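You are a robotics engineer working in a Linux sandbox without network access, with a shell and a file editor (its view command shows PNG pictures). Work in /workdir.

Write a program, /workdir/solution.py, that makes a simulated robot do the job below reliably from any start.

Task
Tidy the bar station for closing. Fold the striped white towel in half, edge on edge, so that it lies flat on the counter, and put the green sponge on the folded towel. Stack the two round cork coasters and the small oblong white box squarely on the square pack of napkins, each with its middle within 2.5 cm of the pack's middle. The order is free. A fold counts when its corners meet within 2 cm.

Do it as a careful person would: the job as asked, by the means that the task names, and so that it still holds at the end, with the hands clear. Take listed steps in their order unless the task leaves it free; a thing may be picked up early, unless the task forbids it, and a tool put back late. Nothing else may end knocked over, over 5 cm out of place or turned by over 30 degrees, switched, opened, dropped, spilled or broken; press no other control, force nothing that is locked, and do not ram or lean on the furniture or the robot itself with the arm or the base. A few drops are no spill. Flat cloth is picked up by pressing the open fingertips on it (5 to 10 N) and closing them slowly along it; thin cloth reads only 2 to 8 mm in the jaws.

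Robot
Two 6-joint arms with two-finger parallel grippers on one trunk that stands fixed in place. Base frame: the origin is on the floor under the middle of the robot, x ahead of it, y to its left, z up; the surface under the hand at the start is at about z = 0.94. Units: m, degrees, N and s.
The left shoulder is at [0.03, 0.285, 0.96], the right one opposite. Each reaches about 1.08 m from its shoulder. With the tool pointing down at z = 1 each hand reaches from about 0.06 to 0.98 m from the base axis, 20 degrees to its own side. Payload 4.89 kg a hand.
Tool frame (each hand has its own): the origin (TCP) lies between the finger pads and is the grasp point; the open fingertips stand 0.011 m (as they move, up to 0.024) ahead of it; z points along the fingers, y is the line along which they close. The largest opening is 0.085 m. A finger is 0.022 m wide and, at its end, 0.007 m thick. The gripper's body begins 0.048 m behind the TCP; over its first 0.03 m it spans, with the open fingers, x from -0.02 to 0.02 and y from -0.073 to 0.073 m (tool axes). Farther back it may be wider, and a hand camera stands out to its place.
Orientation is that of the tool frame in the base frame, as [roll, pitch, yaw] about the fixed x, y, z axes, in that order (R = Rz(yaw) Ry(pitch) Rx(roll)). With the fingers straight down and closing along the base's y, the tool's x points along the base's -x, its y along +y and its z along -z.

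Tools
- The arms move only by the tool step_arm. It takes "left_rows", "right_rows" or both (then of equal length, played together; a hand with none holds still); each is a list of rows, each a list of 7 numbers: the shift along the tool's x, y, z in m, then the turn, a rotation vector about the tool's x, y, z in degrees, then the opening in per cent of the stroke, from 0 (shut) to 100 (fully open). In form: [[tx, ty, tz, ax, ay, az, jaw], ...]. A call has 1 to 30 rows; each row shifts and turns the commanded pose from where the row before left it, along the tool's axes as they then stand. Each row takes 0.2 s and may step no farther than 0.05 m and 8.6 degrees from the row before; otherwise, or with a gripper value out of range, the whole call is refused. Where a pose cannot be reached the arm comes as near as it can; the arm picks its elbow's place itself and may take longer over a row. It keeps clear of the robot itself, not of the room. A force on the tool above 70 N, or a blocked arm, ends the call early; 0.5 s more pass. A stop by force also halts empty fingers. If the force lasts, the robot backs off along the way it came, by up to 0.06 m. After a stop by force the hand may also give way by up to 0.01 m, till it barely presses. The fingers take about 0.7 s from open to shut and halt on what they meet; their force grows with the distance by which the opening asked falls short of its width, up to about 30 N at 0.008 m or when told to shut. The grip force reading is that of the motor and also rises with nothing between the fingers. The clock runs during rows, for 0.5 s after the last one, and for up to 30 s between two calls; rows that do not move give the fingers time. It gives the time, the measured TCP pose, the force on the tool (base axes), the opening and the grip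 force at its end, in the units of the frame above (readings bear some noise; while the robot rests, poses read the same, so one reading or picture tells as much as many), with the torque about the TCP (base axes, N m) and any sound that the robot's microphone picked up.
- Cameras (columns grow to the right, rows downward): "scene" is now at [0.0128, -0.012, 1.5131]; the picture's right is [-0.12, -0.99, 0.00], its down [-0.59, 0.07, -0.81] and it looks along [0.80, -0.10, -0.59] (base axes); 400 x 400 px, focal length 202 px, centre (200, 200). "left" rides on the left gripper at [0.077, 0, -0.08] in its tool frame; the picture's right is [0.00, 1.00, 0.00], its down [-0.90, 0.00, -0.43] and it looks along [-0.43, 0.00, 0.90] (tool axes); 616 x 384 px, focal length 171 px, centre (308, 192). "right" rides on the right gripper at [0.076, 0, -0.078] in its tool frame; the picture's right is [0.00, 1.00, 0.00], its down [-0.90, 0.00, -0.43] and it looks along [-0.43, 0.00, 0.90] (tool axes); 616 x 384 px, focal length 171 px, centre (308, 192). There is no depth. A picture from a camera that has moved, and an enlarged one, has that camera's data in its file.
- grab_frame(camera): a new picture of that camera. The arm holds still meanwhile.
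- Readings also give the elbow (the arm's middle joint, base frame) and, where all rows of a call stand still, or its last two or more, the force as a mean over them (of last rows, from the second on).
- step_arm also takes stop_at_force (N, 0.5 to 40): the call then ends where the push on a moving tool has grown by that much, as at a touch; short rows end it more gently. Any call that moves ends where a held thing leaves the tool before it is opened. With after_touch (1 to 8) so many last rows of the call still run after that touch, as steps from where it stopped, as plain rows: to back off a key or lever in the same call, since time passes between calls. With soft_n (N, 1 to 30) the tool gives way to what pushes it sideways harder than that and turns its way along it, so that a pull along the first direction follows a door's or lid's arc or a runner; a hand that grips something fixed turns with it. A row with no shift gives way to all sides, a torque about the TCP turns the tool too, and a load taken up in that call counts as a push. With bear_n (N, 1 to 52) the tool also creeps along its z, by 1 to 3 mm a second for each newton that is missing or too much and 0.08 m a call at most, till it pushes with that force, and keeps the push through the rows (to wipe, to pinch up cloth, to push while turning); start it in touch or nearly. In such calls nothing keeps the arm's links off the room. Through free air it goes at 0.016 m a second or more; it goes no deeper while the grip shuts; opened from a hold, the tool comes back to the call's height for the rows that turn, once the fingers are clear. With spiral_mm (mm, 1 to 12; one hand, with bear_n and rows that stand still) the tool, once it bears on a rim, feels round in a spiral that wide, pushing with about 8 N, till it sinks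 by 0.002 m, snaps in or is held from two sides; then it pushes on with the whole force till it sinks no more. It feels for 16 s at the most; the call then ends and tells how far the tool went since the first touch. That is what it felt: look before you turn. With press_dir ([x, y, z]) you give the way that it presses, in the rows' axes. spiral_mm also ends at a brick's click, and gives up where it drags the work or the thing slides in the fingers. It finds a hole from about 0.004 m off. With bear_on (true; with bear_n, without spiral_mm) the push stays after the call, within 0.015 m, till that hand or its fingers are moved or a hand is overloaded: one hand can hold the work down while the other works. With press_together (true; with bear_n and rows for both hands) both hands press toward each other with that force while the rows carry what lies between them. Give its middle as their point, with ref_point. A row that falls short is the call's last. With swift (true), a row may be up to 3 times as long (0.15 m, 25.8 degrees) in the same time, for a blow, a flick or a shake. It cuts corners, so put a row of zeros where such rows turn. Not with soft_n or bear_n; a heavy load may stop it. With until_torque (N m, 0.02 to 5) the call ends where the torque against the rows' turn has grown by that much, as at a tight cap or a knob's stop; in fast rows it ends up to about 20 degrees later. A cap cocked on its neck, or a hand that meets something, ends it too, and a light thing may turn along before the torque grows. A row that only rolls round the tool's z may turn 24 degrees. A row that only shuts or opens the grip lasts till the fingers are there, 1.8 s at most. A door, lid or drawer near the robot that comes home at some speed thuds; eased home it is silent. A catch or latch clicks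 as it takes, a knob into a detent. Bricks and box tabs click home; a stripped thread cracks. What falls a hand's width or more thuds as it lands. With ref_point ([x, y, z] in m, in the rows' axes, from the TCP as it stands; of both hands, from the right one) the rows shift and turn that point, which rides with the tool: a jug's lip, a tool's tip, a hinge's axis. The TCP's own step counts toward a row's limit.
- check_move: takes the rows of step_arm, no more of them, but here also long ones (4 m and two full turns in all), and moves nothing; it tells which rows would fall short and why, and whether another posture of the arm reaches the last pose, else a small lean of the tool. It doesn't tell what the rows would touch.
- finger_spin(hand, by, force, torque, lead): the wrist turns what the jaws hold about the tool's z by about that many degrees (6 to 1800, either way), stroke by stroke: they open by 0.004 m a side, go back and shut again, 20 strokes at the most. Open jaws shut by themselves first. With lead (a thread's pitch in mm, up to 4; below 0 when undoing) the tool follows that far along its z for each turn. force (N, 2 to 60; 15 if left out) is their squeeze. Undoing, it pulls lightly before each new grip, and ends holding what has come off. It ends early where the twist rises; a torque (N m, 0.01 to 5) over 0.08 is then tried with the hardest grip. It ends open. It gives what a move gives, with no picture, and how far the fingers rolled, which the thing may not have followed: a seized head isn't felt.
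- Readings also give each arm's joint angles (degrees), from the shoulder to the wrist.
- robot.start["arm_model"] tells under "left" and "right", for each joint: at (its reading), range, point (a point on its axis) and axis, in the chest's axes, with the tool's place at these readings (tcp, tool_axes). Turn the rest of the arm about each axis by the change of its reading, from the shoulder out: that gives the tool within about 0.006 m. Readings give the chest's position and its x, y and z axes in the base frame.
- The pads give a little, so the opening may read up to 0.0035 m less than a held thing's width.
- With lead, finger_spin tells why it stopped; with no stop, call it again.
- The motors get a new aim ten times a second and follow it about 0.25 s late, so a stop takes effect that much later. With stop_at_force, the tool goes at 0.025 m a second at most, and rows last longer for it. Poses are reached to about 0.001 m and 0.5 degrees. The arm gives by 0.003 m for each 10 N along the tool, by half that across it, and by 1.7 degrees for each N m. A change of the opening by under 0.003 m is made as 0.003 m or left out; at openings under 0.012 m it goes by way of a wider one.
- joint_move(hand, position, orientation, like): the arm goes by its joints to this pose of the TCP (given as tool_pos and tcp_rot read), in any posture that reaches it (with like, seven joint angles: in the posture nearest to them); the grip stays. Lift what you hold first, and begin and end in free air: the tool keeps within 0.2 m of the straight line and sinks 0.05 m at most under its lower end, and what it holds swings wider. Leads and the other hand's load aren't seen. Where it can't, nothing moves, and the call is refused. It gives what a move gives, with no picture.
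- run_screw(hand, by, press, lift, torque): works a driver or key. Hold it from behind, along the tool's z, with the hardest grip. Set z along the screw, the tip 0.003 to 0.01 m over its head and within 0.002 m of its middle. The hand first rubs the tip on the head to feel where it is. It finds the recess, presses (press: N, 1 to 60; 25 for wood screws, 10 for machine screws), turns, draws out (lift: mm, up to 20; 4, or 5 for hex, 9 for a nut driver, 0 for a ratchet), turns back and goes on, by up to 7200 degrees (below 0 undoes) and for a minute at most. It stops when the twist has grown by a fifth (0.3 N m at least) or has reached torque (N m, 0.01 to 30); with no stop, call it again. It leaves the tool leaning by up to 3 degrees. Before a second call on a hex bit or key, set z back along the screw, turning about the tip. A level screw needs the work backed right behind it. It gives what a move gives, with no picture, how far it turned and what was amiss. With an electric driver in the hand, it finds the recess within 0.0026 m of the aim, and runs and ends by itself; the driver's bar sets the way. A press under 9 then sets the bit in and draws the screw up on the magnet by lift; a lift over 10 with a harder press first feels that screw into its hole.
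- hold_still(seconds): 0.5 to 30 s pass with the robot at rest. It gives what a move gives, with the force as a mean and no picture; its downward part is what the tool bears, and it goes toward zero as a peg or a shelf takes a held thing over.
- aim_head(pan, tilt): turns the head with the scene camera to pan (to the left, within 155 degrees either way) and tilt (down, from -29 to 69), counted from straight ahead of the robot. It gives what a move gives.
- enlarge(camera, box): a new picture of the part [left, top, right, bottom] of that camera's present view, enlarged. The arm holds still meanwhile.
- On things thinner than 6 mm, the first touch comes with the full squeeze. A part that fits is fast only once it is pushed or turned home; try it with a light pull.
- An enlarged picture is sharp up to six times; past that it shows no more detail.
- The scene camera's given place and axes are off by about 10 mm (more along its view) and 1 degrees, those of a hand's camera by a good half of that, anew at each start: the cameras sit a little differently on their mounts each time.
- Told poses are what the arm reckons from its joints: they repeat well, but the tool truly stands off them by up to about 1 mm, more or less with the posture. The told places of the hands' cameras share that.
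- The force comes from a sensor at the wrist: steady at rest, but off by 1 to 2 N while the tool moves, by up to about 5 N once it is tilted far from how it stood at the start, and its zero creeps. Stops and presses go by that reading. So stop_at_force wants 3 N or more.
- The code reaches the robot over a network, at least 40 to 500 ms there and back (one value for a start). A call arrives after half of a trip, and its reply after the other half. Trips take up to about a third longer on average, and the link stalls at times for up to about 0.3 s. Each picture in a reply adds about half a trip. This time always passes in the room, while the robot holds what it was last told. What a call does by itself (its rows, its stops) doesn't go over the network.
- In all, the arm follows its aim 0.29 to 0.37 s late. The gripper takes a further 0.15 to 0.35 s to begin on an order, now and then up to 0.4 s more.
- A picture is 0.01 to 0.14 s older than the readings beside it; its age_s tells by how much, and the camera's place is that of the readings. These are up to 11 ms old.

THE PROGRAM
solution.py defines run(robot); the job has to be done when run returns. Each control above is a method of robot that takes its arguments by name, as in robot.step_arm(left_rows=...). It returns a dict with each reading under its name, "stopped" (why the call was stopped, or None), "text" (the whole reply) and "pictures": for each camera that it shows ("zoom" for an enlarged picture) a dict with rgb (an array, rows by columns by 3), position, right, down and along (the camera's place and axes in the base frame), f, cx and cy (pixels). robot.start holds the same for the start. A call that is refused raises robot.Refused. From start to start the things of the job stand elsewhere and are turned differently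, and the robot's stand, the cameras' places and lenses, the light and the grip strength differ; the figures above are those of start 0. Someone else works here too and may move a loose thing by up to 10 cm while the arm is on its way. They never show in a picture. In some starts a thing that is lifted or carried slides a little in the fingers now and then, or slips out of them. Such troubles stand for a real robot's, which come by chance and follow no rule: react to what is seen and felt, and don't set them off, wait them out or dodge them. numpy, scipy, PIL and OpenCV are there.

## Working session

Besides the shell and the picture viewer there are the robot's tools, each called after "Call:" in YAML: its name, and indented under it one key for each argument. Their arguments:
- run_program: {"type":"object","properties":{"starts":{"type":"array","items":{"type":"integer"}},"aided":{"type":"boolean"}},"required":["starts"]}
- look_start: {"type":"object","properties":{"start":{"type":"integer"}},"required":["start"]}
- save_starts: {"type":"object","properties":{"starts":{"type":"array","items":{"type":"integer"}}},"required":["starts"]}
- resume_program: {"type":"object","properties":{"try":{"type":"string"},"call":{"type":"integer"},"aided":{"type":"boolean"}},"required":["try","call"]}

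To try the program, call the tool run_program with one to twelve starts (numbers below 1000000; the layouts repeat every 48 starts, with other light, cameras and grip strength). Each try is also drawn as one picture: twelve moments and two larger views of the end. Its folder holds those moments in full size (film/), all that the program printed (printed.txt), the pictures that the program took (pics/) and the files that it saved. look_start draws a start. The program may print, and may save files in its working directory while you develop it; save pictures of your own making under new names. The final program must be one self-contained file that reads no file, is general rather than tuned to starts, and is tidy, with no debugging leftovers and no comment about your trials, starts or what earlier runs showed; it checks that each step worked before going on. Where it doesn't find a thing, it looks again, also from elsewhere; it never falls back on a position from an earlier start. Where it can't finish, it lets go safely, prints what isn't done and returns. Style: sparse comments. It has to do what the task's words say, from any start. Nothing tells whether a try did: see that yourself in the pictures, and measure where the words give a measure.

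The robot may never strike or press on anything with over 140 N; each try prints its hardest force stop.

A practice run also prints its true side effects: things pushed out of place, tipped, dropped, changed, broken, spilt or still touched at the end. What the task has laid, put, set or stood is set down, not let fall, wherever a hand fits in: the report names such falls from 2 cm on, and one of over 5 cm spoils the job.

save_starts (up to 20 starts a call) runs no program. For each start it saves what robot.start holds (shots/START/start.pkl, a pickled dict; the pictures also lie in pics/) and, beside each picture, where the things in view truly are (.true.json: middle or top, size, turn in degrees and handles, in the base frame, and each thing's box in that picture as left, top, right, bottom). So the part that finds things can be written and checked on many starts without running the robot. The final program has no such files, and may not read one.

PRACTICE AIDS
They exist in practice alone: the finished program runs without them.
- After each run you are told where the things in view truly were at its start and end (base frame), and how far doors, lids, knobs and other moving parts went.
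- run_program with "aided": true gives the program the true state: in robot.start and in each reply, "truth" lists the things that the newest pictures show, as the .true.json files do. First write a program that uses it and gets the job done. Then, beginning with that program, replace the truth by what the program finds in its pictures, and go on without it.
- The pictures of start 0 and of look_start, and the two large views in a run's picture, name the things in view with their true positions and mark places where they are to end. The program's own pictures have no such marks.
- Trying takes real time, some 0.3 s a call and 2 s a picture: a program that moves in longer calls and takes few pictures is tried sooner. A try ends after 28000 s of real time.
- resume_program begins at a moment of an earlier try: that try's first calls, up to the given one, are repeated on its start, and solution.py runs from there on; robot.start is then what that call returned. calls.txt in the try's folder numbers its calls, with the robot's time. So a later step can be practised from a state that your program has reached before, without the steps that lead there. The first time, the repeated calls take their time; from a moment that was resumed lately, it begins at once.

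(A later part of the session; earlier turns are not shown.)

```bash
cd /workdir/dev; cat x_base.py; cat x2.py; cat x3.py; cat dbg.py; cat lib.py; cat t9.py
```

```text
# ======== experiment helpers
import pickle, time
np.set_printoptions(precision=3, suppress=True, linewidth=200)
class Wrap:
    def __init__(s, r):
        s.r = r; s.Refused = r.Refused
        s.start = dict(pickle.load(open('/workdir/shots/0/start.pkl', 'rb')), **r.start)
    def __getattr__(s, n): return getattr(s.r, n)
def mkrig(robot):
    rig = Rig(Wrap(robot))
    for h in HANDS: rig.jaw[h] = min(100, 100 * rig.width(h) / STROKE) if rig.width(h) > 0.01 else 0
    return rig
def tr(rig, name, cam='left'):
    o = rig.robot.grab_frame(camera=cam)
    return [t for t in o['truth'] if t['name'] == name]
def tw(rig, tag, cam='left'):
    t = tr(rig, 'bar towel', cam) or tr(rig, 'bar towel', 'scene')
    K = np.array(t[0]['own_corners'])
    d = np.linalg.norm(K[:, None] - K, axis=-1) + np.eye(4)
    print(tag, f"t={rig.state['time']:.0f}", K.tolist(), t[0]['top_z'], 'gap', np.round(np.sort(d.min(axis=1))[[0, 3]] * 100, 1), [round(rig.width(h) * 1000, 1) for h in HANDS])
    return K
def st(rig, tag, hands=HANDS):
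    o = rig.state
    print(tag, f"t={o['time']:.1f}", *[f"{h[0]}{np.array(o[h+'_tool_pos'])} F{np.array(o[h+'_force'])} w{o[h+'_grip_width']*1000:.1f}" for h in hands], (o['stopped'] or '')[:80])
import json
def which(robot):
    mine = np.array([t['centre'] for t in robot.start['truth'] if t['name'] in ('coaster', 'napkin pack')])
    def d(s):
        T = np.array([t['centre'] for c in ('scene', 'left', 'right') for t in json.load(open(f'/workdir/shots/{s}/pics/000_{c}.true.json'))['things'] if t['name'] in ('coaster', 'napkin pack')])
        return np.linalg.norm(mine[:, None] - T, axis=-1).min(axis=1).sum()
    return min(range(48), key=d)
def true_job(robot):
    job = Job(robot); T = robot.start['truth']; names = iter(('first coaster', 'second coaster')); seen = set()
    for t in T:
        k = {'coaster': 'coaster', 'napkin pack': 'pack', 'cocktail pick box': 'box', 'sponge': 'sponge'}.get(t['name'])
        if k and tuple(t['centre']) not in seen:
            seen.add(tuple(t['centre']))
            if k == 'sponge':
                c = np.array(t['corners'])[:, :2]; yaw = bearing(max(c[1] - c[0], c[2] - c[1], key=norm))
            else: yaw = t['yaw'] + (90 if k == 'box' else 0)
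            job.things[next(names) if k == 'coaster' else k] = Thing(k, np.array(t['centre'][:2]), yaw)
        if t['name'] == 'bar towel':
            job.corners = np.array(t['own_corners'])[:, :2]
            centre, size, yaw = cv2.minAreaRect(job.corners.astype(np.float32))
            job.things['towel'] = Thing('towel', np.array(centre), yaw, size=(*size, 0.006))
    job.scene = Scene(job.rig.arms, job.things, np.pad(np.zeros(np.subtract(AREA.xy.shape[:2], 2), bool), 1, constant_values=True))
    return job
def gaps(K, K0, across, tag=''):
    """far layer minus near layer, along across and along the line, at the left and right ends (cm)"""
    line = spin(90) @ across; c = K0.mean(0); out = []
    for s in (1, -1):
        i = [k for k in range(4) if (K0[k] - c) @ line * s > 0]; near, far = sorted(i, key=lambda k: K0[k] @ across)
        d = K[far] - K[near]; out.append(f"long {d[:2] @ across * 100:+.1f} lat {d[:2] @ line * 100:+.1f} z {d[2] * 100:+.1f} = {norm(d) * 100:.1f}")
    print(tag, 'L:', out[0], '| R:', out[1])
def true_towel(rig):
    t = (tr(rig, 'bar towel', 'left') or tr(rig, 'bar towel', 'scene'))[0]
    return np.array(t['own_corners']), t
def pull(job, d):
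    rig = job.rig; K = job.corners; near = K[np.argsort(K[:, 0])[:2]]; near = near[np.argsort(-near[:, 1])]
    hold = {}
    for hand, c in zip(HANDS, near):
        xy = c + (0.03, -SIDE[hand] * 0.04); out = rig.arms[hand].outward(xy)
        for lean in range(0, 40, 5):
            hold[hand] = standing(attitude(-90 * SIDE[hand], lean * out), 0, np.array([0, 0, 0.024]), xy, COUNTER)
            if rig.arms[hand].solve(hold[hand])[0] > 0.01: break
    rig.travel(shifted(hold, 0.05 * UP)); rig.move(shifted(hold, 0.012 * UP))
    for hand in HANDS: rig.feel({hand: hold[hand].shifted(-0.004 * UP)})
    rig.play([rig.now()] * 2 + rig.path(shifted(rig.now(), at(d)), step=0.012), bear_n=6); st(rig, 'pulled')
    rig.move(shifted(rig.now(), 0.06 * UP), step=0.02)
    K1, t = true_towel(rig); print('moved', np.round(K1[:, :2] - K, 3).tolist(), t['top_z'], t['lies_open'])
    job.corners = K1[:, :2]
def run(robot):
    global PINCH_JAW, PINCH_INSET, PINCH_TWIST, LAY_LEAN
    s = which(robot)
    PINCH_JAW, PINCH_INSET, LAY_LEAN, d = {3: (32, 0.03, 0, None), 33: (32, 0.02, 20, None), 5: (40, 0.02, 0, None), 8: (25, 0.025, 20, None), 23: (36, 0.02, 20, None),
          0: (40, 0.02, 20, (-0.125, 0)), 10: (40, 0.02, 20, (-0.06, 0.03)), 34: (32, 0.02, 20, (-0.09, 0))}[s]
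    job = true_job(robot); rig = job.rig
    if d: pull(job, d)
    K0 = job.corners
    hold, across = job.scene.pinch_plan(K0)
    print(s, PINCH_JAW, PINCH_INSET, LAY_LEAN, {h: np.round(np.hstack(yaw_and_lean(p.R))) for h, p in hold.items()})
    rig.travel(backed(hold, HOVER)); t = rig.state['time']
    job.pinch(hold); print('pinch', round(rig.state['time'] - t), [rig.width(h) for h in HANDS], [rig.state[h + '_grasp_force'] for h in HANDS])
    follow = rig.follow; n = [0]
    def f(*a, **k):
        follow(*a, **k); n[0] += 1
        if n[0] <= 2: gaps(true_towel(rig)[0], K0, across, ['', 'hang', 'down'][n[0]] + f" Fy {rig.state['left_force'][1]} {rig.state['right_force'][1]}")
    rig.follow = f
    job.lay(hold, across)
    K, t = true_towel(rig); gaps(K, K0, across, f"END top {t['top_z']} open {t['lies_open']}")
def run(robot):
    s = which(robot); job = true_job(robot); rig = job.rig
    name = max(('first coaster', 'second coaster'), key=lambda n: job.things[n].xy[1])
    # force, inward, lean, twist, gap mm, offset mm
    V = {1: [(10, 2, 41, 0, 1, 0), (10, 2, 41, 0, 2.5, 0), (10, 2, 41, 0, 2.5, 3), (10, 2, 41, 0, 2.5, -3), (10, 2, 41, 0, 3.5, 0), (10, 2, 46, 0, 1, 0)],
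         2: [(10, 2, 41, 12, 1, 0), (10, 2, 41, 12, 2.5, 0), (10, 2, 41, 12, 2.5, 3), (10, 2, 41, 12, 2.5, -3), (10, 2, 41, 12, 3.5, 0), (10, 2, 46, 12, 1, 0)],
         5: [(10, 0, 41, 0, 1, 0), (10, 0, 41, 0, 2.5, 0), (10, 0, 41, 0, 2.5, 3), (10, 0, 41, 0, 2.5, -3), (10, 4, 41, 0, 1, 0), (10, -2, 41, 0, 2.5, 0)],
         46: [(10, 2, 26, 0, 2.5, 0), (10, 2, 26, 0, 3.5, 0), (10, 2, 26, 0, 2.5, 5), (10, 2, 26, 0, 2.5, -5), (10, 2, 0, 0, 3.5, 0), (10, 2, 26, 12, 3.5, 0)]}[s]
    def where():
        t = tr(rig, 'coaster', 'left') or tr(rig, 'coaster', 'scene'); mid = (rig.pose('left').p + rig.pose('right').p) / 2
        return min(t, key=lambda t: norm(np.array(t['centre']) - mid))
    for v in V:
        force, inw, lean, twist, gap, off = v
        thing = job.things[name]; thing = replace(thing, xy=thing.xy + (off / 1000, 0)); line = heading(90)
        hold = {h: beside(thing, rotation(at(-lean * line)) @ attitude(bearing(-SIDE[h] * line) + SIDE[h] * twist, -inw * SIDE[h] * line), -SIDE[h] * line, gap / 1000) for h in HANDS}
        rig.travel(backed(loosened(hold), 0.03)); rig.move(loosened(hold), step=0.008); rig.move(hold, least=3)
        rig.play([rig.now()] * 5, bear_n=force, press_together=True); F0 = np.array([rig.state[h + '_force'] for h in HANDS])
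        def go(*ds):
            now = rig.now(); rig.play([shifted(now, np.array(d)) for d in ds])
            return (rig.state['left_force'][1] - rig.state['right_force'][1]) / 2
        F = go(*[(0, 0, 0.004 * k) for k in range(1, 5)], *[(0.01 * k, -0.01 * k, 0.016) for k in (1, 3, 5, 3, 1, 0, 0)])
        t = where(); print(v, 'Fz', F0[:, 2], f"F {F:.1f} above tips {(t['centre'][2] - np.mean([rig.pose(h).lowest for h in HANDS])) * 1000:.1f} tilt {t['tilt']} dx {(t['centre'][0] - job.things[name].xy[0]) * 1000:.0f}")
        go(*[(0, 0, -0.004 * k) for k in (1, 2, 3, 3.8)])
        rig.move(loosened(rig.now(), 0.012), shifted(loosened(rig.now(), 0.012), 0.03 * UP), least=3)
        t = where(); job.things[name] = Thing('coaster', np.array(t['centre'][:2]))


# ======== debug harness
import pickle, time
np.set_printoptions(precision=4, suppress=True, linewidth=200)
_LOG = open("log.txt", "w"); _PICS = []; _TRUTH = {}
_TN = {'coaster': 'coaster', 'napkin pack': 'pack', 'cocktail pick box': 'box', 'sponge': 'sponge', 'bar towel': 'towel'}
def L(*a):
    print(*a, file=_LOG, flush=True)
def _fmt(v):
    return np.array2string(np.asarray(v, float), precision=3, separator=',', suppress_small=True).replace(' ', '')
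class _Bot:
    def __init__(s, r): s.r = r; s.start = r.start; s.Refused = r.Refused; s.n = 0; s.st = r.start
    def __getattr__(s, name):
        def call(**k):
            t = time.time(); o = getattr(s.r, name)(**k); s.n += 1
            if 'left_tool_pos' in o: s.st = o
            if name == 'grab_frame':
                for x in o.get('truth') or []:
                    if x['name'] in _TN: _TRUTH.setdefault((s.n, _TN[x['name']]), []).append(x)
                _PICS.append(dict(n=s.n, hand=k['camera'], pic={a: b for a, b in o['pictures'][k['camera']].items() if a != 'rgb'}, state={a: b for a, b in s.st.items() if a not in ('pictures', 'text', 'arm_model', 'truth')}))
            elif name == 'step_arm':
                hs = [h for h in HANDS if h + '_rows' in k]
                L(f"  #{s.n} t={o['time']:.0f} {time.time()-t:.0f}s n={len(k[hs[0]+'_rows'])}", *[f"{a}={b}" for a, b in k.items() if 'rows' not in a],
                  *[f"{h[0]}{_fmt(o[h+'_tool_pos'])} F{_fmt(o[h+'_force'])} w{o[h+'_grip_width']*1000:.1f} g{o[h+'_grasp_force']:.0f}" for h in hs], ('STOP ' + o['stopped'][:150]) if o['stopped'] else '')
            return o
        return call
def _last(kind):
    ks = [k for k in _TRUTH if k[1] == kind]
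    return _TRUTH[max(ks)] if ks else []
def _wrap(cls, name, after=None):
    f = getattr(cls, name)
    def g(self, *a, **k):
        L(name, *[x for x in a if isinstance(x, str)])
        try: r = f(self, *a, **k)
        except Trouble as t:
            L('  TROUBLE in', name, t); raise
        if after: after(self, r, *a)
        return r
    setattr(cls, name, g)
def _spot(self, r, name, *a):
    t = self.things[name]; T = _last(t.kind)
    e = min(T, key=lambda x: norm(np.array(x['centre'][:2]) - t.xy)) if T else None
    L(f"  -> {r} {_fmt(t.xy)} yaw {t.yaw:.0f} foot {t.foot:.3f}", f"true {e['centre']} tilt {e.get('tilt')} err {norm(np.array(e['centre'][:2]) - t.xy)*1000:.1f}" if e else '')
def _towel(self, r, *a):
    T = _last('towel')
    L('  -> corners', _fmt(self.corners).replace('\n', ''), *([T[0]['own_corners'], T[0]['top_z']] if T else []))
for _n in ('survey', 'fold', 'pinch', 'lay', 'bring', 'push', 'take', 'ferry', 'carry', 'find', 'let_go', 'lay_sponge', 'pile'):
    if hasattr(Job, _n): _wrap(Job, _n)
_wrap(Job, 'spot', _spot); _wrap(Job, 'see_towel', _towel)
_refine = refine
def refine(views, thing, reach=0.014, *a):
    r = _refine(views, thing, reach, *a)
    if len(views) < 5: L(f"     refine {thing.kind} {_fmt(r[0].xy)} r{reach} {r[1]:.2f} n{len(r[2])}")
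    return r
_run = run
def run(robot):
    try: _run(_Bot(robot))
    finally: pickle.dump(_PICS, open('pics.pkl', 'wb'))
import pickle,glob,json,warnings,time
for f in ('p1_core','p2_vision','p3_plan','p4_rig','p5_job'): exec(compile(open(f'/workdir/dev/{f}.py').read(),f'/workdir/dev/{f}.py','exec'))
from truth import truth,start
np.set_printoptions(precision=4,suppress=True,linewidth=170)
NAMES={'coaster':'coaster','napkin pack':'pack','cocktail pick box':'box','sponge':'sponge'}
def pose_of(st,h): return Pose(np.array(st[h+'_tool_pos']),Rotation.from_euler('xyz',st[h+'_tcp_rot'],degrees=True).as_matrix())
def mkviews(s,L):
    S=start(s); arms={h:Arm(S,h) for h in HANDS}; errors={h:Camera() for h in HANDS}; V=[]
    for l in L:
        h=l['hand']; v=View(l['pic'],errors[h]); P=pose_of(l['state'],h)
        for part in gripper_parts(min(100,l['state'][h+'_grip_width']/STROKE*100)): v.hide_hull(P.place(part))
        v.hide_balls(*arms[OTHER[h]].spheres(pose_of(l['state'],OTHER[h])))
        V.append(v)
    for c in errors.values(): c.balance([v for v in V if v.camera is c])
    return V,errors
def true_things(T):
    out=[]
    for t in T:
        if t['name'] in NAMES:
            k=NAMES[t['name']]
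            if k=='sponge':
                c=np.array(t['corners'])[:,:2]; e=max(c[1]-c[0],c[2]-c[1],key=norm); yaw=bearing(e)
            else: yaw=t['yaw']+(90 if k=='box' else 0)
            out.append(Thing(k,np.array(t['centre'][:2]),yaw))
    return out
def true_towel(T): return np.array([t for t in T if t['name']=='bar towel'][0]['corners'])[:,:2]
SURV=(0,10,25,23,3,8,16,30,33,36,46,5)
def survey(s): return mkviews(s,pickle.load(open(f'/workdir/runs/010_start{s}/survey.pkl','rb')))
def calsurvey(s):
    V,cams=survey(s); T=true_things(truth(s))
    if s==23: T.append(Thing('sponge',np.array([1.03,0.385]),0))
    for c,e in zip(cams.values(),pickle.load(open(f'/workdir/dev/cal{s}.pkl','rb'))): c.error=e
    return V,T
class FakeRobot:
    def __init__(s,st): s.start=st
def runviews(run,ns=None):
    """views of a run, by call number"""
    d=glob.glob(f'/workdir/runs/{run}*')[0]; P=pickle.load(open(d+'/pics.pkl','rb')); rig=Rig(FakeRobot(start(0))); out={}
    F=sorted((f for f in glob.glob(d+'/pics/*.png') if '/000_' not in f),key=lambda f:int(f.split('/')[-1].split('_')[0]))
    for l,f in zip(P,F):
        if ns and l['n'] not in ns: continue
        f=[f]
        rig.state=l['state']; out[l['n']]=rig.view(l['hand'],dict(l['pic'],rgb=cv2.imread(f[0])[...,::-1]))
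    return out
def showviews(V,cols=2,out='/workdir/m1.png',mask=True):
    ims=[]
    for v in V:
        im=v.rgb.copy()
        if mask: im[cv2.morphologyEx(v.clear,cv2.MORPH_GRADIENT,np.ones((2,2)))>0]=[255,0,0]
        ims.append(im)
    while len(ims)%cols: ims.append(ims[0]*0)
    cv2.imwrite(out,np.vstack([np.hstack(ims[k:k+cols]) for k in range(0,len(ims),cols)])[...,::-1].clip(0,255).astype('u1'))
from lib import *
import sys
def world(i):
    T=truth(i); L=true_things(T); K=true_towel(T)
    if i==23: L.append(Thing('sponge',np.array([1.03,0.385]),-10))
    a=bearing(K[1]-K[0])+90; c=K.mean(0); R=spin(a); uv=(AREA.xy-c)@R; u,v=uv[...,0],uv[...,1]
    cl=((abs(u-.154)<.1)&(abs(v+.519)<.1))|((v<-.63)&(u>-.07)&(u<.33))
    th={t.kind:t for t in L if t.kind!='coaster'}
    for k,t in enumerate(t for t in L if t.kind=='coaster'): th[f'coaster {k}']=t
    th['towel']=Thing('towel',c,a,size=(0.284,0.301,0.004))
    sc=Scene({h:Arm(start(i),h) for h in HANDS},th,cl)
    tall=[(c+R@[.236,-.754],.046,1.247),(c+R@[.1,-.739],.045,1.041)]
    return sc,tall
def tallgap(sc,tall,hold):
    g=1
    for h,p in hold.items():
        c,r=sc.arms[h].spheres(p)
        for xy,rad,top in tall: g=min(g,(np.hypot(np.maximum(np.linalg.norm(c[:,:2]-xy,axis=1)-rad,-1),np.maximum(c[:,2]-top,0))-r).min())
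    return g
def desc(sc,hold):
    return '+'.join(f'{h[0]}{yaw_and_lean(p.R)[0]:.0f}/{norm(yaw_and_lean(p.R)[1]):.0f}' for h,p in list(hold.items())[:1])
def do(sc,tall,name,goals,base):
    o=''
    for it in range(8):
        t=sc.things[name]; plan=sc.carrier(name,goals,base); f=plan(t.xy,FAIR)
        if not f and t.kind!='coaster':
            f=sc.relay(name,goals,base)
            if f: o+=f'relay({f[0]:.1f} {desc(sc,f[1])}) '; sc.things[name]=f[2]; continue
        if not f:
            p=sc.push_plan(name,plan)
            if p:
                o+=f'push({desc(sc,p[0])} {bearing(p[1]):.0f} {p[2]*100:.0f}'+(f' G{g*100:.0f}' if (g:=tallgap(sc,tall,p[0]))<.05 else '')+') '; sc.things[name]=replace(t,xy=t.xy+p[1]*p[2]); continue
            f=plan(t.xy)
        if not f: return o+'FAIL'
        g=min(tallgap(sc,tall,loosened(f[1])),tallgap(sc,tall,carried(f[1],t,f[2])))
        sc.things[name]=f[2]
        return o+f'{f[0]:.1f} {desc(sc,f[1])}'+(f' G{g*100:.0f}' if g<.05 else '')
    return o+'LOOP'
if __name__=='__main__':
  for i in (map(int,sys.argv[1:]) if sys.argv[1:] else range(48)):
    sc,tall=world(i); t0=time.time(); th=sc.things; tw=th['towel']
    c=tw.xy-[0.07,0] if tw.xy[0]>0.8 else tw.xy
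    th['towel']=replace(tw,xy=c,size=(0.145,0.3,0.008)); pk=th['pack']
    o=[do(sc,tall,'sponge',[(abs(wrap(y,180))/200,Thing('sponge',c,tw.yaw+90+y,COUNTER+.005)) for y in sorted(range(-180,180,15),key=lambda y:abs(wrap(y,180)))],['towel'])]
    base=['pack']
    for n in sorted(('coaster 0','coaster 1'),key=lambda n:norm(th[n].xy-pk.xy)):
        o.append(do(sc,tall,n,[(0,Thing('coaster',pk.xy,th[n].yaw+y,th[base[-1]].top)) for y in sorted(range(-50,51,10),key=abs)],base)); base=base+[n]
    o.append(do(sc,tall,'box',[((d/12)**2,Thing('box',pk.xy,pk.yaw+y+d,pk.top+.012)) for d in(0,8,-8,16,-16) for y in(0,90,180,270)],base))
    print(i,' | '.join(o),f'{time.time()-t0:.0f}s',flush=True)
```

Call:
run_program:
  starts: [1,2,5,46]
  aided: true

```text
start 1: the program ran to its end; ended at 89 s after 54 calls; force stops 0; side effects: none; picture: runs/020_start1/film.png
truly, at the start (base frame, m): bar towel middle [0.594, 0.232, 0.941], its own corners [[0.739, 0.074, 0.941], [0.742, 0.375, 0.941], [0.458, 0.383, 0.941], [0.456, 0.082, 0.943]], 100% lying open; mixing counter top [0.81, -0.6, 0.94], turned 90.0 degrees; coaster middle [0.489, -0.07, 0.943], turned 16.0 degrees; napkin pack middle [0.867, -0.147, 0.96], turned 131.0 degrees; coaster middle [0.568, -0.216, 0.943], turned -56.0 degrees; cocktail pick box middle [0.833, 0.128, 0.955], turned 90.0 degrees; sponge middle [0.952, 0.298, 0.956]; rinser plate middle [0.745, -0.288, 0.963], slid to -0.0 (shut 0.0, open 0.006)
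truly, at the end (base frame, m): bar towel middle [0.594, 0.232, 0.941], its own corners [[0.739, 0.074, 0.941], [0.742, 0.375, 0.941], [0.458, 0.383, 0.941], [0.456, 0.082, 0.943]], 100% lying open; coaster middle [0.527, -0.128, 0.943], turned 17.0 degrees; napkin pack middle [0.867, -0.147, 0.96], turned 131.0 degrees; coaster middle [0.58, -0.214, 0.943], turned -61.0 degrees; cocktail pick box middle [0.833, 0.128, 0.955], turned 90.0 degrees; sponge middle [0.952, 0.298, 0.956]; rinser plate middle [0.745, -0.288, 0.963], slid to -0.0 (shut 0.0, open 0.006); ice block middle [0.69, -0.508, 1.01], turned 85.0 degrees; cutting board middle [0.629, -0.584, 0.96], turned 92.0 degrees
truly, parts that move: rinser plate slides from 0 (shut) to 6 (open) mm: -0 at the start, -0 to -0 on the way, -0 at the end
(10, 2, 41, 0, 1, 0) Fz [ 1.8 -1.4] F 8.7 above tips 1.4 tilt 0 dx 1
(10, 2, 41, 0, 2.5, 0) Fz [ 1.8 -1.3] F 8.8 above tips 0.0 tilt 1 dx 0
(10, 2, 41, 0, 2.5, 3) Fz [ 1.1 -2. ] F 8.1 above tips 0.4 tilt 0 dx 0
(10, 2, 41, 0, 2.5, -3) Fz [ 0.8 -0.1] F -0.4 above tips -15.4 tilt 0 dx 37
(10, 2, 41, 0, 3.5, 0) Fz [1.7 7.6] F -0.6 above tips -15.6 tilt 0 dx 0
(10, 2, 46, 0, 1, 0) Fz [ 1.9 -1.8] F 9.7 above tips 2.5 tilt 1 dx 1

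start 2: the program ran to its end; ended at 82 s after 54 calls; force stops 0; side effects: none; picture: runs/020_start2/film.png
truly, at the start (base frame, m): bar towel middle [0.544, 0.232, 0.941], its own corners [[0.689, 0.074, 0.941], [0.692, 0.375, 0.941], [0.408, 0.383, 0.941], [0.406, 0.082, 0.943]], 100% lying open; coaster middle [0.462, 0.007, 0.943], turned 69.0 degrees; napkin pack middle [0.92, 0.036, 0.96], turned 97.0 degrees; coaster middle [0.531, -0.155, 0.943], turned 85.0 degrees; cocktail pick box middle [0.807, 0.155, 0.955], turned 90.0 degrees; sponge middle [0.949, 0.305, 0.956]
truly, at the end (base frame, m): bar towel middle [0.544, 0.23, 0.941], its own corners [[0.69, 0.073, 0.941], [0.691, 0.375, 0.941], [0.407, 0.381, 0.941], [0.407, 0.079, 0.943]], 100% lying open; coaster middle [0.469, 0.032, 0.943], turned 70.0 degrees; napkin pack middle [0.92, 0.036, 0.96], turned 97.0 degrees; coaster middle [0.531, -0.155, 0.943], turned 85.0 degrees; cocktail pick box middle [0.807, 0.155, 0.955], turned 90.0 degrees; sponge middle [0.949, 0.305, 0.956]; rinser plate middle [0.695, -0.288, 0.963], slid to -0.0 (shut 0.0, open 0.006)
truly, parts that move: rinser plate slides from 0 (shut) to 6 (open) mm: -0 at the start, -0 to -0 on the way, -0 at the end
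(10, 2, 41, 12, 1, 0) Fz [2.8 0.7] F -0.9 above tips -14.0 tilt 0 dx 1
(10, 2, 41, 12, 2.5, 0) Fz [5.3 7.8] F 15.0 above tips -13.9 tilt 0 dx 1
(10, 2, 41, 12, 2.5, 3) Fz [6.2 7.6] F 15.0 above tips -13.6 tilt 0 dx 2
(10, 2, 41, 12, 2.5, -3) Fz [6.8 7. ] F 14.4 above tips -13.5 tilt 0 dx 3
(10, 2, 41, 12, 3.5, 0) Fz [2.1 2.8] F 15.6 above tips -15.4 tilt 0 dx -1
(10, 2, 46, 12, 1, 0) Fz [5.8 0.2] F -1.1 above tips -14.2 tilt 0 dx 1

start 5: the program ran to its end; ended at 106 s after 54 calls; force stops 0; side effects: none; picture: runs/020_start5/film.png
truly, at the start (base frame, m): bar towel middle [0.544, 0.231, 0.941], its own corners [[0.69, 0.073, 0.941], [0.692, 0.375, 0.941], [0.408, 0.383, 0.941], [0.406, 0.082, 0.943]], 100% lying open; mixing counter top [0.76, -0.6, 0.94], turned 90.0 degrees; coaster middle [0.442, -0.037, 0.943], turned 159.0 degrees; napkin pack middle [0.738, -0.127, 0.96], turned -166.0 degrees; coaster middle [0.542, -0.199, 0.943], turned 67.0 degrees; cocktail pick box middle [1.021, -0.06, 0.955], turned 90.0 degrees; sponge middle [0.99, 0.157, 0.956]; rinser plate middle [0.695, -0.288, 0.963], slid to -0.0 (shut 0.0, open 0.006); ice block middle [0.64, -0.508, 1.01], turned 85.0 degrees; small shaker tin middle [0.775, -0.525, 1.183], turned 90.0 degrees
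truly, at the end (base frame, m): bar towel middle [0.544, 0.231, 0.941], its own corners [[0.69, 0.073, 0.941], [0.692, 0.375, 0.941], [0.408, 0.383, 0.941], [0.406, 0.082, 0.943]], 100% lying open; coaster middle [0.532, -0.089, 0.943], turned 157.0 degrees; napkin pack middle [0.738, -0.127, 0.96], turned -166.0 degrees; coaster middle [0.546, -0.195, 0.943], turned 50.0 degrees; cocktail pick box middle [1.021, -0.06, 0.955], turned 90.0 degrees; sponge middle [0.99, 0.157, 0.956]; rinser plate middle [0.695, -0.288, 0.963], slid to -0.0 (shut 0.0, open 0.006); ice block middle [0.64, -0.508, 1.01], turned 85.0 degrees; cutting board middle [0.579, -0.584, 0.96], turned 92.0 degrees; shaker tin middle [0.775, -0.525, 1.05], turned 90.0 degrees
truly, parts that move: rinser plate slides from 0 (shut) to 6 (open) mm: -0 at the start, -0 to -0 on the way, -0 at the end
(10, 0, 41, 0, 1, 0) Fz [ 0.9 -0.7] F 3.5 above tips -14.1 tilt 0 dx 90
(10, 0, 41, 0, 2.5, 0) Fz [ 1.  12.9] F 0.6 above tips -13.7 tilt 0 dx -1
(10, 0, 41, 0, 2.5, 3) Fz [-0.1 12.1] F 0.8 above tips -14.2 tilt 0 dx 0
(10, 0, 41, 0, 2.5, -3) Fz [ 0.5 12.8] F 0.8 above tips -13.8 tilt 0 dx 0
(10, 4, 41, 0, 1, 0) Fz [ 0.3 18.8] F 0.6 above tips -11.4 tilt 0 dx 1
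(10, -2, 41, 0, 2.5, 0) Fz [ 0.5 12.4] F 0.5 above tips -13.7 tilt 0 dx 0

start 46: the program ran to its end; ended at 93 s after 54 calls; force stops 0; side effects: none; picture: runs/020_start46/film.png
truly, at the start (base frame, m): bar towel middle [0.594, 0.231, 0.941], its own corners [[0.74, 0.073, 0.941], [0.742, 0.375, 0.941], [0.458, 0.383, 0.941], [0.456, 0.082, 0.943]], 100% lying open; coaster middle [0.541, 0.001, 0.943], turned -58.0 degrees; napkin pack middle [0.953, 0.015, 0.96], turned -27.0 degrees; coaster middle [0.533, -0.159, 0.943], turned 2.0 degrees; cocktail pick box middle [1.09, 0.225, 0.955], turned 90.0 degrees; sponge middle [0.819, 0.294, 0.956]; rinser plate middle [0.745, -0.288, 0.963], slid to -0.0 (shut 0.0, open 0.006); ice block middle [0.69, -0.508, 1.01], turned 85.0 degrees
truly, at the end (base frame, m): bar towel middle [0.594, 0.231, 0.941], its own corners [[0.74, 0.073, 0.941], [0.742, 0.375, 0.941], [0.458, 0.383, 0.941], [0.456, 0.082, 0.943]], 100% lying open; coaster middle [0.54, 0.001, 0.943], turned -58.0 degrees; napkin pack middle [0.953, 0.015, 0.96], turned -27.0 degrees; coaster middle [0.517, -0.22, 0.943], turned 1.0 degrees; cocktail pick box middle [1.09, 0.225, 0.955], turned 90.0 degrees; sponge middle [0.819, 0.294, 0.956]; rinser plate middle [0.745, -0.288, 0.963], slid to -0.0 (shut 0.0, open 0.006)
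truly, parts that move: rinser plate slides from 0 (shut) to 6 (open) mm: -0 at the start, -0 to -0 on the way, -0 at the end
(10, 2, 26, 0, 2.5, 0) Fz [1.4 1.3] F 8.8 above tips -0.1 tilt 0 dx 1
(10, 2, 26, 0, 3.5, 0) Fz [0.7 3.5] F -0.8 above tips -16.5 tilt 0 dx 0
(10, 2, 26, 0, 2.5, 5) Fz [1.3 0.5] F -1.1 above tips -15.8 tilt 0 dx 0
(10, 2, 26, 0, 2.5, -5) Fz [1.3 0.7] F 9.0 above tips 0.6 tilt 0 dx 0
(10, 2, 0, 0, 3.5, 0) Fz [-0.1  0.6] F 8.8 above tips -0.3 tilt 0 dx 0
(10, 2, 26, 12, 3.5, 0) Fz [4.1 2.7] F 14.1 above tips -15.2 tilt 0 dx 1
```

```bash
cd /workdir/dev; nproc; time python3 t9.py 2>&1 | cut -c1-260
```

```text
2
0 0.5 r-6/12 | push(l45/48 -135 9) 0.9 l-91/41 | push(l135/44 -135 9) push(l-30/25 -120 9) 1.8 l-81/41 | 0.0 l0/0 5s
1 0.4 l-10/12 | 1.1 l-101/26 | 1.0 l-91/26 | 0.5 r-0/22 1s
2 0.4 l29/12 | 0.6 l-91/21 | 0.6 l-81/26 | 0.4 l-0/22 1s
3 0.1 l-63/0 | 0.4 l-110/4 | 0.6 l-90/4 | 1.0 r-0/37 0s
4 0.2 l-41/0 | 0.5 l-91/21 | 0.7 l-111/26 | 0.3 r-0/22 1s
5 1.1 l-74/37 | 0.7 l-101/16 | 0.6 l-101/16 | 0.8 r-0/37 1s
6 0.3 l-63/12 | 0.5 l-91/16 | 1.0 l-101/26 | 0.7 l-0/30 0s
7 2.8 r-131/48 | 0.2 l-90/4 | 0.3 l-110/4 | 0.1 r-0/12 0s
8 0.2 l-50/0 | 0.2 l-90/4 | 0.8 l-130/9 | 0.4 l-0/22 0s
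9 0.2 l36/0 | 0.2 l-90/4 | 0.3 l-100/4 | 0.5 l-0/30 0s
10 0.4 r-20/12 | 0.6 l-81/21 | push(l-30/33 -120 9) push(l-15/15 -105 9) push(l-45/25 -135 6) 0.9 l-71/41 | 0.0 l0/0 5s
11 0.3 l11/0 | 0.2 l-90/4 | 0.3 l-110/4 | 0.7 l-0/37 1s
12 0.6 l-58/22 | 1.0 l-91/16 | 0.9 l-91/31 | 0.3 r-0/12 1s
13 0.2 l-66/0 | 0.6 l-101/21 | 0.7 l-111/21 | 0.4 l-0/30 1s
14 0.3 l83/0 | 0.4 l-90/9 | 0.6 l-111/16 | 0.2 l-0/12 1s
15 0.6 l-27/22 | 0.4 l-100/4 | 0.4 l-100/4 | 0.1 l-0/0 0s
16 1.3 l126/43 | 0.8 l-91/36 | 0.8 l-101/36 | 1.2 l-0/43 1s
17 0.2 l33/0 | 0.6 l-91/21 | 0.7 l-71/21 | 1.5 r180/30 1s
18 1.1 l56/30 | 0.7 l-101/31 | 0.6 l-91/31 | 0.3 r-0/12 1s
19 0.3 l20/0 | 0.4 l-90/9 | 0.4 l-100/9 | 0.2 l-0/12 0s
20 0.4 l-5/0 | 0.3 l-90/4 | 0.7 l-90/4 | 0.2 l-0/12 1s
21 0.1 l-79/0 | 0.2 l-90/4 | 0.4 l-90/4 | 0.2 r-0/12 1s
22 0.2 l-49/0 | 0.7 l-101/31 | 0.8 l-81/31 | 0.6 l-0/30 1s
23 0.4 l-10/22 | 0.7 l-91/31 | push(r60/33 150 9) push(r45/15 135 9) push(r60/15 150 6) 0.7 l-91/31 | 1.0 l45/37 3s
24 0.4 r22/12 | push(l-0/33 -90 9) 1.1 l-91/41 | push(l-30/33 -120 9) push(l-15/15 -105 9) push(l-15/15 -105 6) 0.9 l-81/36 | 0.0 l0/0 5s
25 0.3 r35/12 | push(l-30/25 -120 9) push(l15/15 -75 4) 1.4 l-61/36 | push(l60/44 -120 9) 0.9 l-91/41 | 0.1 l0/0 5s
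26 0.2 l-96/0 | 0.3 l-90/4 | 0.4 l-110/4 | 0.2 r-0/12 0s
27 0.5 l-8/12 | 0.2 l-90/4 | 0.5 l-90/4 | 0.1 l-0/12 0s
28 0.4 l-86/12 | 0.3 l-70/4 | 0.2 l-90/4 | 0.3 r-0/12 0s
29 0.3 l-3/0 | 0.4 l-90/9 | 0.5 l-110/9 | 0.2 l-0/12 1s
30 0.9 r22/30 | 0.8 l-91/41 | 0.9 l-101/41 | 0.2 r-0/12 1s
31 0.4 l18/0 | 0.6 l-91/31 | 0.7 l-91/31 | 0.3 r-0/22 1s
32 1.1 l-113/37 | 0.4 l-91/16 | 0.7 l-91/16 | 0.5 r-0/22 1s
33 2.3 l-159/48 | 0.7 l-80/4 | 0.7 l-80/4 | 0.2 r-0/12 2s
34 0.4 r-45/12 | push(l-15/15 -105 9) 1.0 l-71/41 | push(l-15/39 -105 4) 0.9 l-91/41 | 0.1 l0/0 3s
35 0.5 l54/22 | 0.9 l-101/36 | 0.8 l-91/36 | 0.1 r-0/12 1s
36 0.4 l-12/12 | 0.6 l-91/26 | 0.7 l-91/26 | 0.5 l-0/30 2s
37 0.3 l16/0 | 1.4 l-121/41 | 0.8 l-91/41 | 0.4 r-0/22 2s
38 0.2 l-32/0 | 0.5 l-91/16 | 0.5 l-81/16 | 0.3 l-0/22 1s
39 0.3 r34/12 | 0.8 l-81/41 | push(l135/44 -135 9) push(l-45/33 -135 9) 2.1 l-71/41 | 0.0 l0/0 5s
40 0.1 l-91/0 | 0.6 l-91/26 | 0.6 l-91/26 | 0.7 l-0/30 2s
41 1.4 l-116/43 | 0.3 l-100/4 | 0.6 l-90/4 G5 | 0.6 r-0/30 0s
42 0.3 l-8/0 | 0.7 l-91/31 | 0.7 l-91/31 | 0.9 l-0/37 1s
43 1.3 l126/43 | 0.4 l-90/9 | 0.5 l-90/9 | 0.2 l-0/12 0s
44 0.3 r95/0 | push(l-45/25 -135 6) 1.0 l-71/36 | push(l-30/39 -120 9) push(l-45/25 -135 9) 3.0 l-61/41 | 0.0 l0/0 5s
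45 push(l45/39 -135 4) 1.9 l105/43 | 1.0 l-130/9 | 0.4 l-90/9 | 0.1 l-0/12 7s
46 0.2 l39/0 | 1.0 l-61/31 | 0.7 l-91/31 | 1.0 l-0/43 1s
47 0.1 l-91/0 | 0.2 l-90/4 | 0.5 l-90/4 | 0.2 r-0/12 0s
real	1m18.094s
user	0m52.869s
sys	0m0.550s
```

```bash
cd /workdir/dev; cat e2.py e3.py e4.py | cut -c1-220; ls ../runs | tr '\n' ' '
```

```text
def touch(b, h, R, xy, jaw, z0=0.99):
    b.move(**{h:([xy[0], xy[1], z0], R, jaw)}, n=4)
    b.move(**{h:([xy[0], xy[1], 0.92], R)}, step=0.003, stop_at_force=3)
    b.show(f'touch j{jaw}', h)
    p,_ = b.pose(h)
    b.move(**{h:([xy[0], xy[1], z0], R)})
    return p
def run(robot):
    b = Bot(robot)
    cs = sorted(things(robot.start, 'coaster'), key=lambda t: t['centre'][1])
    c = np.array(cs[0]['centre'])
    h = 'right'
    xy=(0.68,-0.04)
    b.move(right=([*xy,1.05],down(0)))
    for j in (100,75,50,25,0):
        touch(b,h,down(0),xy,j,0.975)
    for t,d in ((15,0),(30,0),(45,0),(15,90),(30,90),(45,90)):
        print(t,d); touch(b,h,down(0,t,d),xy,0,0.98)
    b.move(right=([*xy,0.975],down(0)))
    b.move(right=([*xy,0.92],down(0)), step=0.003, stop_at_force=3)
    b.move(right=(None,None), n=3, bear_n=15); b.show('bear',h)
    p,_=b.pose(h)
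    b.move(right=(p+[0,0.02,0],None), n=8, bear_n=15); b.show('drag',h)
    b.move(right=(p+[0,0.02,0.05],None))
    b.move(right=([c[0]-0.05, c[1], 1.0], down(0), 100))
    b.move(right=([c[0]-0.05, c[1], 0.9535], down(0), 100))
    b.move(right=([c[0]-0.03, c[1], 0.9535], down(0), 100),step=0.003); b.show('push',h)
    o=b.call('grab_frame', camera='right'); print(things(o,'coaster'))
    b.move(right=(None, None, 92), hold=3); b.show('jaw', h)
    o=b.call('grab_frame', camera='right'); print(things(o,'coaster'))
    b.move(right=([c[0]-0.03, c[1], 1.0], down(0)),step=0.01); b.show('lift',h)
    o=b.call('grab_frame', camera='right'); cs=sorted(things(o, 'coaster'), key=lambda t: t['centre'][1]); print(cs)
    c = np.array(cs[1]['centre'])
    # two hands
    RL=down(-90,5,-90); RR=down(90,5,90)
    b.move(left=([c[0],c[1]+0.16,1.05],RL,50), right=([c[0],c[1]-0.16,1.05],RR,50)); b.show('pre','left','right')
    b.move(left=([c[0],c[1]+0.068,0.98],RL,50), right=([c[0],c[1]-0.068,0.98],RR,50)); b.show('pre','left','right')
    b.call('grab_frame', camera='scene')
    P={}
    for h,s,R in (('left',1,RL),('right',-1,RR)):
        b.move(**{h:([c[0],c[1]+s*0.068,0.93],R)}, step=0.003, stop_at_force=3); b.show('touch',h)
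        P[h]=b.pose(h)[0]+[0,0,0.001]
        b.move(**{h:(P[h],R)})
    o=b.move(left=(P['left']-[0,0.01,0],RL), right=(P['right']+[0,0.01,0],RR),n=4); b.show('near','left','right')
    o=b.call('step_arm',left_rows=[[0,0,0,0,0,0,50]]*8,right_rows=[[0,0,0,0,0,0,50]]*8,bear_n=6,press_together=True); b.show('press','left','right'); print(o['text'][-300:])
    o=b.move(left=(b.pose('left')[0]+[0,0,0.03],RL), right=(b.pose('right')[0]+[0,0,0.03],RR),n=6,bear_n=6,press_together=True); b.show('lift','left','right'); print(o['text'][-300:])
    o=b.call('grab_frame', camera='right'); print(things(o,'coaster'))
    o=b.move(left=(b.pose('left')[0]+[0.2,0.05,0],RL), right=(b.pose('right')[0]+[0.2,0.05,0],RR),n=16,bear_n=6,press_together=True); b.show('carry','left','right'); print(o['text'][-300:])
    o=b.call('grab_frame', camera='right'); print(things(o,'coaster'))
    b.call('grab_frame', camera='scene')
def towel(b,tag):
    o=b.call('enlarge', camera='scene', box=[60,100,260,300]); t=things(o,'bar towel')
    print(tag,[ (x['own_corners'],x['top_z'],x['lies_open']) for x in t])
def pinch(b,P,R,j0):
    b.move(**{h:([*P[h],1.0],R[h],j0) for h in P})
    for h in P:
        b.move(**{h:([*P[h],0.968],R[h])})
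        b.move(**{h:([*P[h],0.93],R[h])},step=0.003,stop_at_force=4); b.show('touch',h)
    b.move(**{h:(None,None,None) for h in P},n=3,bear_n=7); b.show('bear',*P)
    b.move(**{h:(None,None,0) for h in P},n=12,hold=2,bear_n=7); b.show('shut',*P)
def run(robot):
    b = Bot(robot)
    t=things(robot.start,'bar towel')[0]; c=np.array(t['centre']); K=np.array(t['corners'])[:,:2]
    var=round(things(robot.start,'napkin pack')[0]['centre'][0],2)
    b.call('aim_head',pan=20,tilt=45)
    nl,nr,fr,fl=K
    towel(b,'start')
    if var==0.92:
        P={'left':(nl+fl)/2-[0,0.03],'right':(nr+fr)/2+[0,0.03]}; R={'left':down(-90),'right':down(90)}
        pinch(b,P,R,60); towel(b,'pinched'); b.call('grab_frame',camera='left')
        b.move(**{h:([*P[h],1.04],R[h]) for h in P},step=0.015); towel(b,'half')
        b.move(**{h:([*P[h],1.12],R[h]) for h in P},step=0.015); b.show('up',*P); towel(b,'up'); b.call('grab_frame',camera='left')
        b.move(**{h:([P[h][0]+0.01,P[h][1],1.09],R[h]) for h in P},step=0.015);towel(b,'lay')
        b.move(**{h:([P[h][0]+0.06,P[h][1],1.03],R[h]) for h in P},step=0.015);towel(b,'lay')
        b.move(**{h:([P[h][0]+0.14,P[h][1],0.972],R[h]) for h in P},step=0.015);towel(b,'lay');b.call('grab_frame',camera='left')
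        b.move(**{h:(None,None,30) for h in P},n=4)
    else:
        if var==0.74:
            P={'left':nl+[0.015,-0.025],'right':nr+[0.015,0.025]}; R={'left':down(0),'right':down(0)}
        else:
            P={'left':nl+[0.025,-0.015],'right':nr+[0.025,0.015]}; R={'left':down(-90),'right':down(90)}
        pinch(b,P,R,45); towel(b,'pinched'); b.call('grab_frame',camera='left')
        L=0.284-2*(P['left'][0]-nl[0])
        for a0,a1 in ((0,45),(45,90),(90,135),(135,180)):
            b.play({h:[(np.array([P[h][0]+L/2*(1-np.cos(a)),P[h][1],0.972+0.09*np.sin(a)]),R[h],0) for a in np.radians(np.linspace(a0,a1,7)[1:])] for h in P})
            towel(b,f'arc{a1}')
        b.call('grab_frame',camera='left')
        b.move(**{h:(None,None,30) for h in P},n=4)
    b.move(**{h:(b.pose(h)[0]+[0,0,0.15],R[h]) for h in P},step=0.02); towel(b,'end')
    b.call('grab_frame',camera='left')
def co(b):
    o=b.call('grab_frame', camera='scene'); t=sorted(things(o,'coaster'),key=lambda t:-t['centre'][1])
    if len(t)<2:
        o=b.call('grab_frame', camera='right'); t=sorted(things(o,'coaster'),key=lambda t:-t['centre'][1])
    return t[0]
def run(robot):
    b = Bot(robot)
    c=np.array(co(b)['centre'])
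    first=True
    for phi,psi,off in ((0,3,0),(35,0,0),(35,3,0),(35,3,0.005),(35,3,-0.005),(35,10,0)):
        u=np.array([0,1.,0]); F=rotv(u,-phi); R={};P={}
        for h,sg in(('left',1),('right',-1)):
            R[h]=F@down(-90*sg,psi,-90*sg)
            corners=[R[h]@[x,y,0.0237] for x in(-.011,.011) for y in(-.005,.005)]
            lead=R[h]@[-0.011,0,0.0237]; lead[0]-=0.005*np.cos(np.radians(phi))*(phi>0)
            P[h]=np.array([c[0]+off,c[1]+sg*0.058,0])-lead; P[h][2]=0.94-min(k[2] for k in corners)
        b.move(**{h:(P[h]+[0,0,0.03],R[h],0) for h in P},hold=1)
        o=b.move(**{h:(P[h]+[0,0,0.001],R[h],0) for h in P},step=0.01,hold=1)
        o=b.move(**{h:(P[h]+[0,-sg*0.008,0.001],R[h],0) for h,sg in(('left',1),('right',-1))},n=3)
        o=b.call('step_arm',left_rows=[[0,0,0,0,0,0,0]]*6,right_rows=[[0,0,0,0,0,0,0]]*6,bear_n=6,press_together=True)
        print(phi,psi,off,'press',o['left_force'],o['right_force'],np.array(o['left_tool_pos'])-P['left'],np.array(o['right_tool_pos'])-P['right'],o['stopped'])
        k=dict(bear_n=6,press_together=True)
        o=b.move(**{h:(b.pose(h)[0]+[0,0,0.05],R[h]) for h in P},n=6,**k); t=co(b); print(' lift',t['centre'],t['tilt'],o['stopped'])
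        d=0.2 if first else 0.1; first=False
        o=b.move(**{h:(b.pose(h)[0]+[d,0,0],R[h]) for h in P},n=10,**k)
        o=b.move(**{h:(b.pose(h)[0]+[-0.1,0,0],R[h]) for h in P},n=10,**k); t=co(b); print(' carry',t['centre'],t['tilt'],o['stopped'])
        o=b.move(**{h:(b.pose(h)[0]+[0,0,-0.049],R[h]) for h in P},n=8,**k)
        o=b.move(**{h:(b.pose(h)[0]+[0,sg*0.01,0],R[h],0) for h,sg in(('left',1),('right',-1))},n=3)
        o=b.move(**{h:(b.pose(h)[0]+[0,0,0.04],R[h],0) for h in P})
        t=co(b); c=np.array(t['centre']); print(' put',c)
002_start1 005_start1 006_start1 007_start2 007_start5 007_start8 008_start1 009_start0 009_start5 010_start0 010_start10 010_start16 010_start23 010_start25 010_start3 010_start30 010_start33 010_start36 010_start46 010_start5 010_start8 011_start1 012_start1 012_start10 012_start23 012_start33 013_start1 014_start1 015_start0 015_start10 015_start23 015_start3 015_start33 015_start46 015_start5 015_start8 016_start3 017_start0 017_start10 017_start23 017_start3 017_start33 017_start34 017_start5 017_start8 018_start1 018_start2 018_start46 018_start5 019_start1 019_start2 019_start46 019_start5 020_start1 020_start2 020_start46 020_start5 
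```

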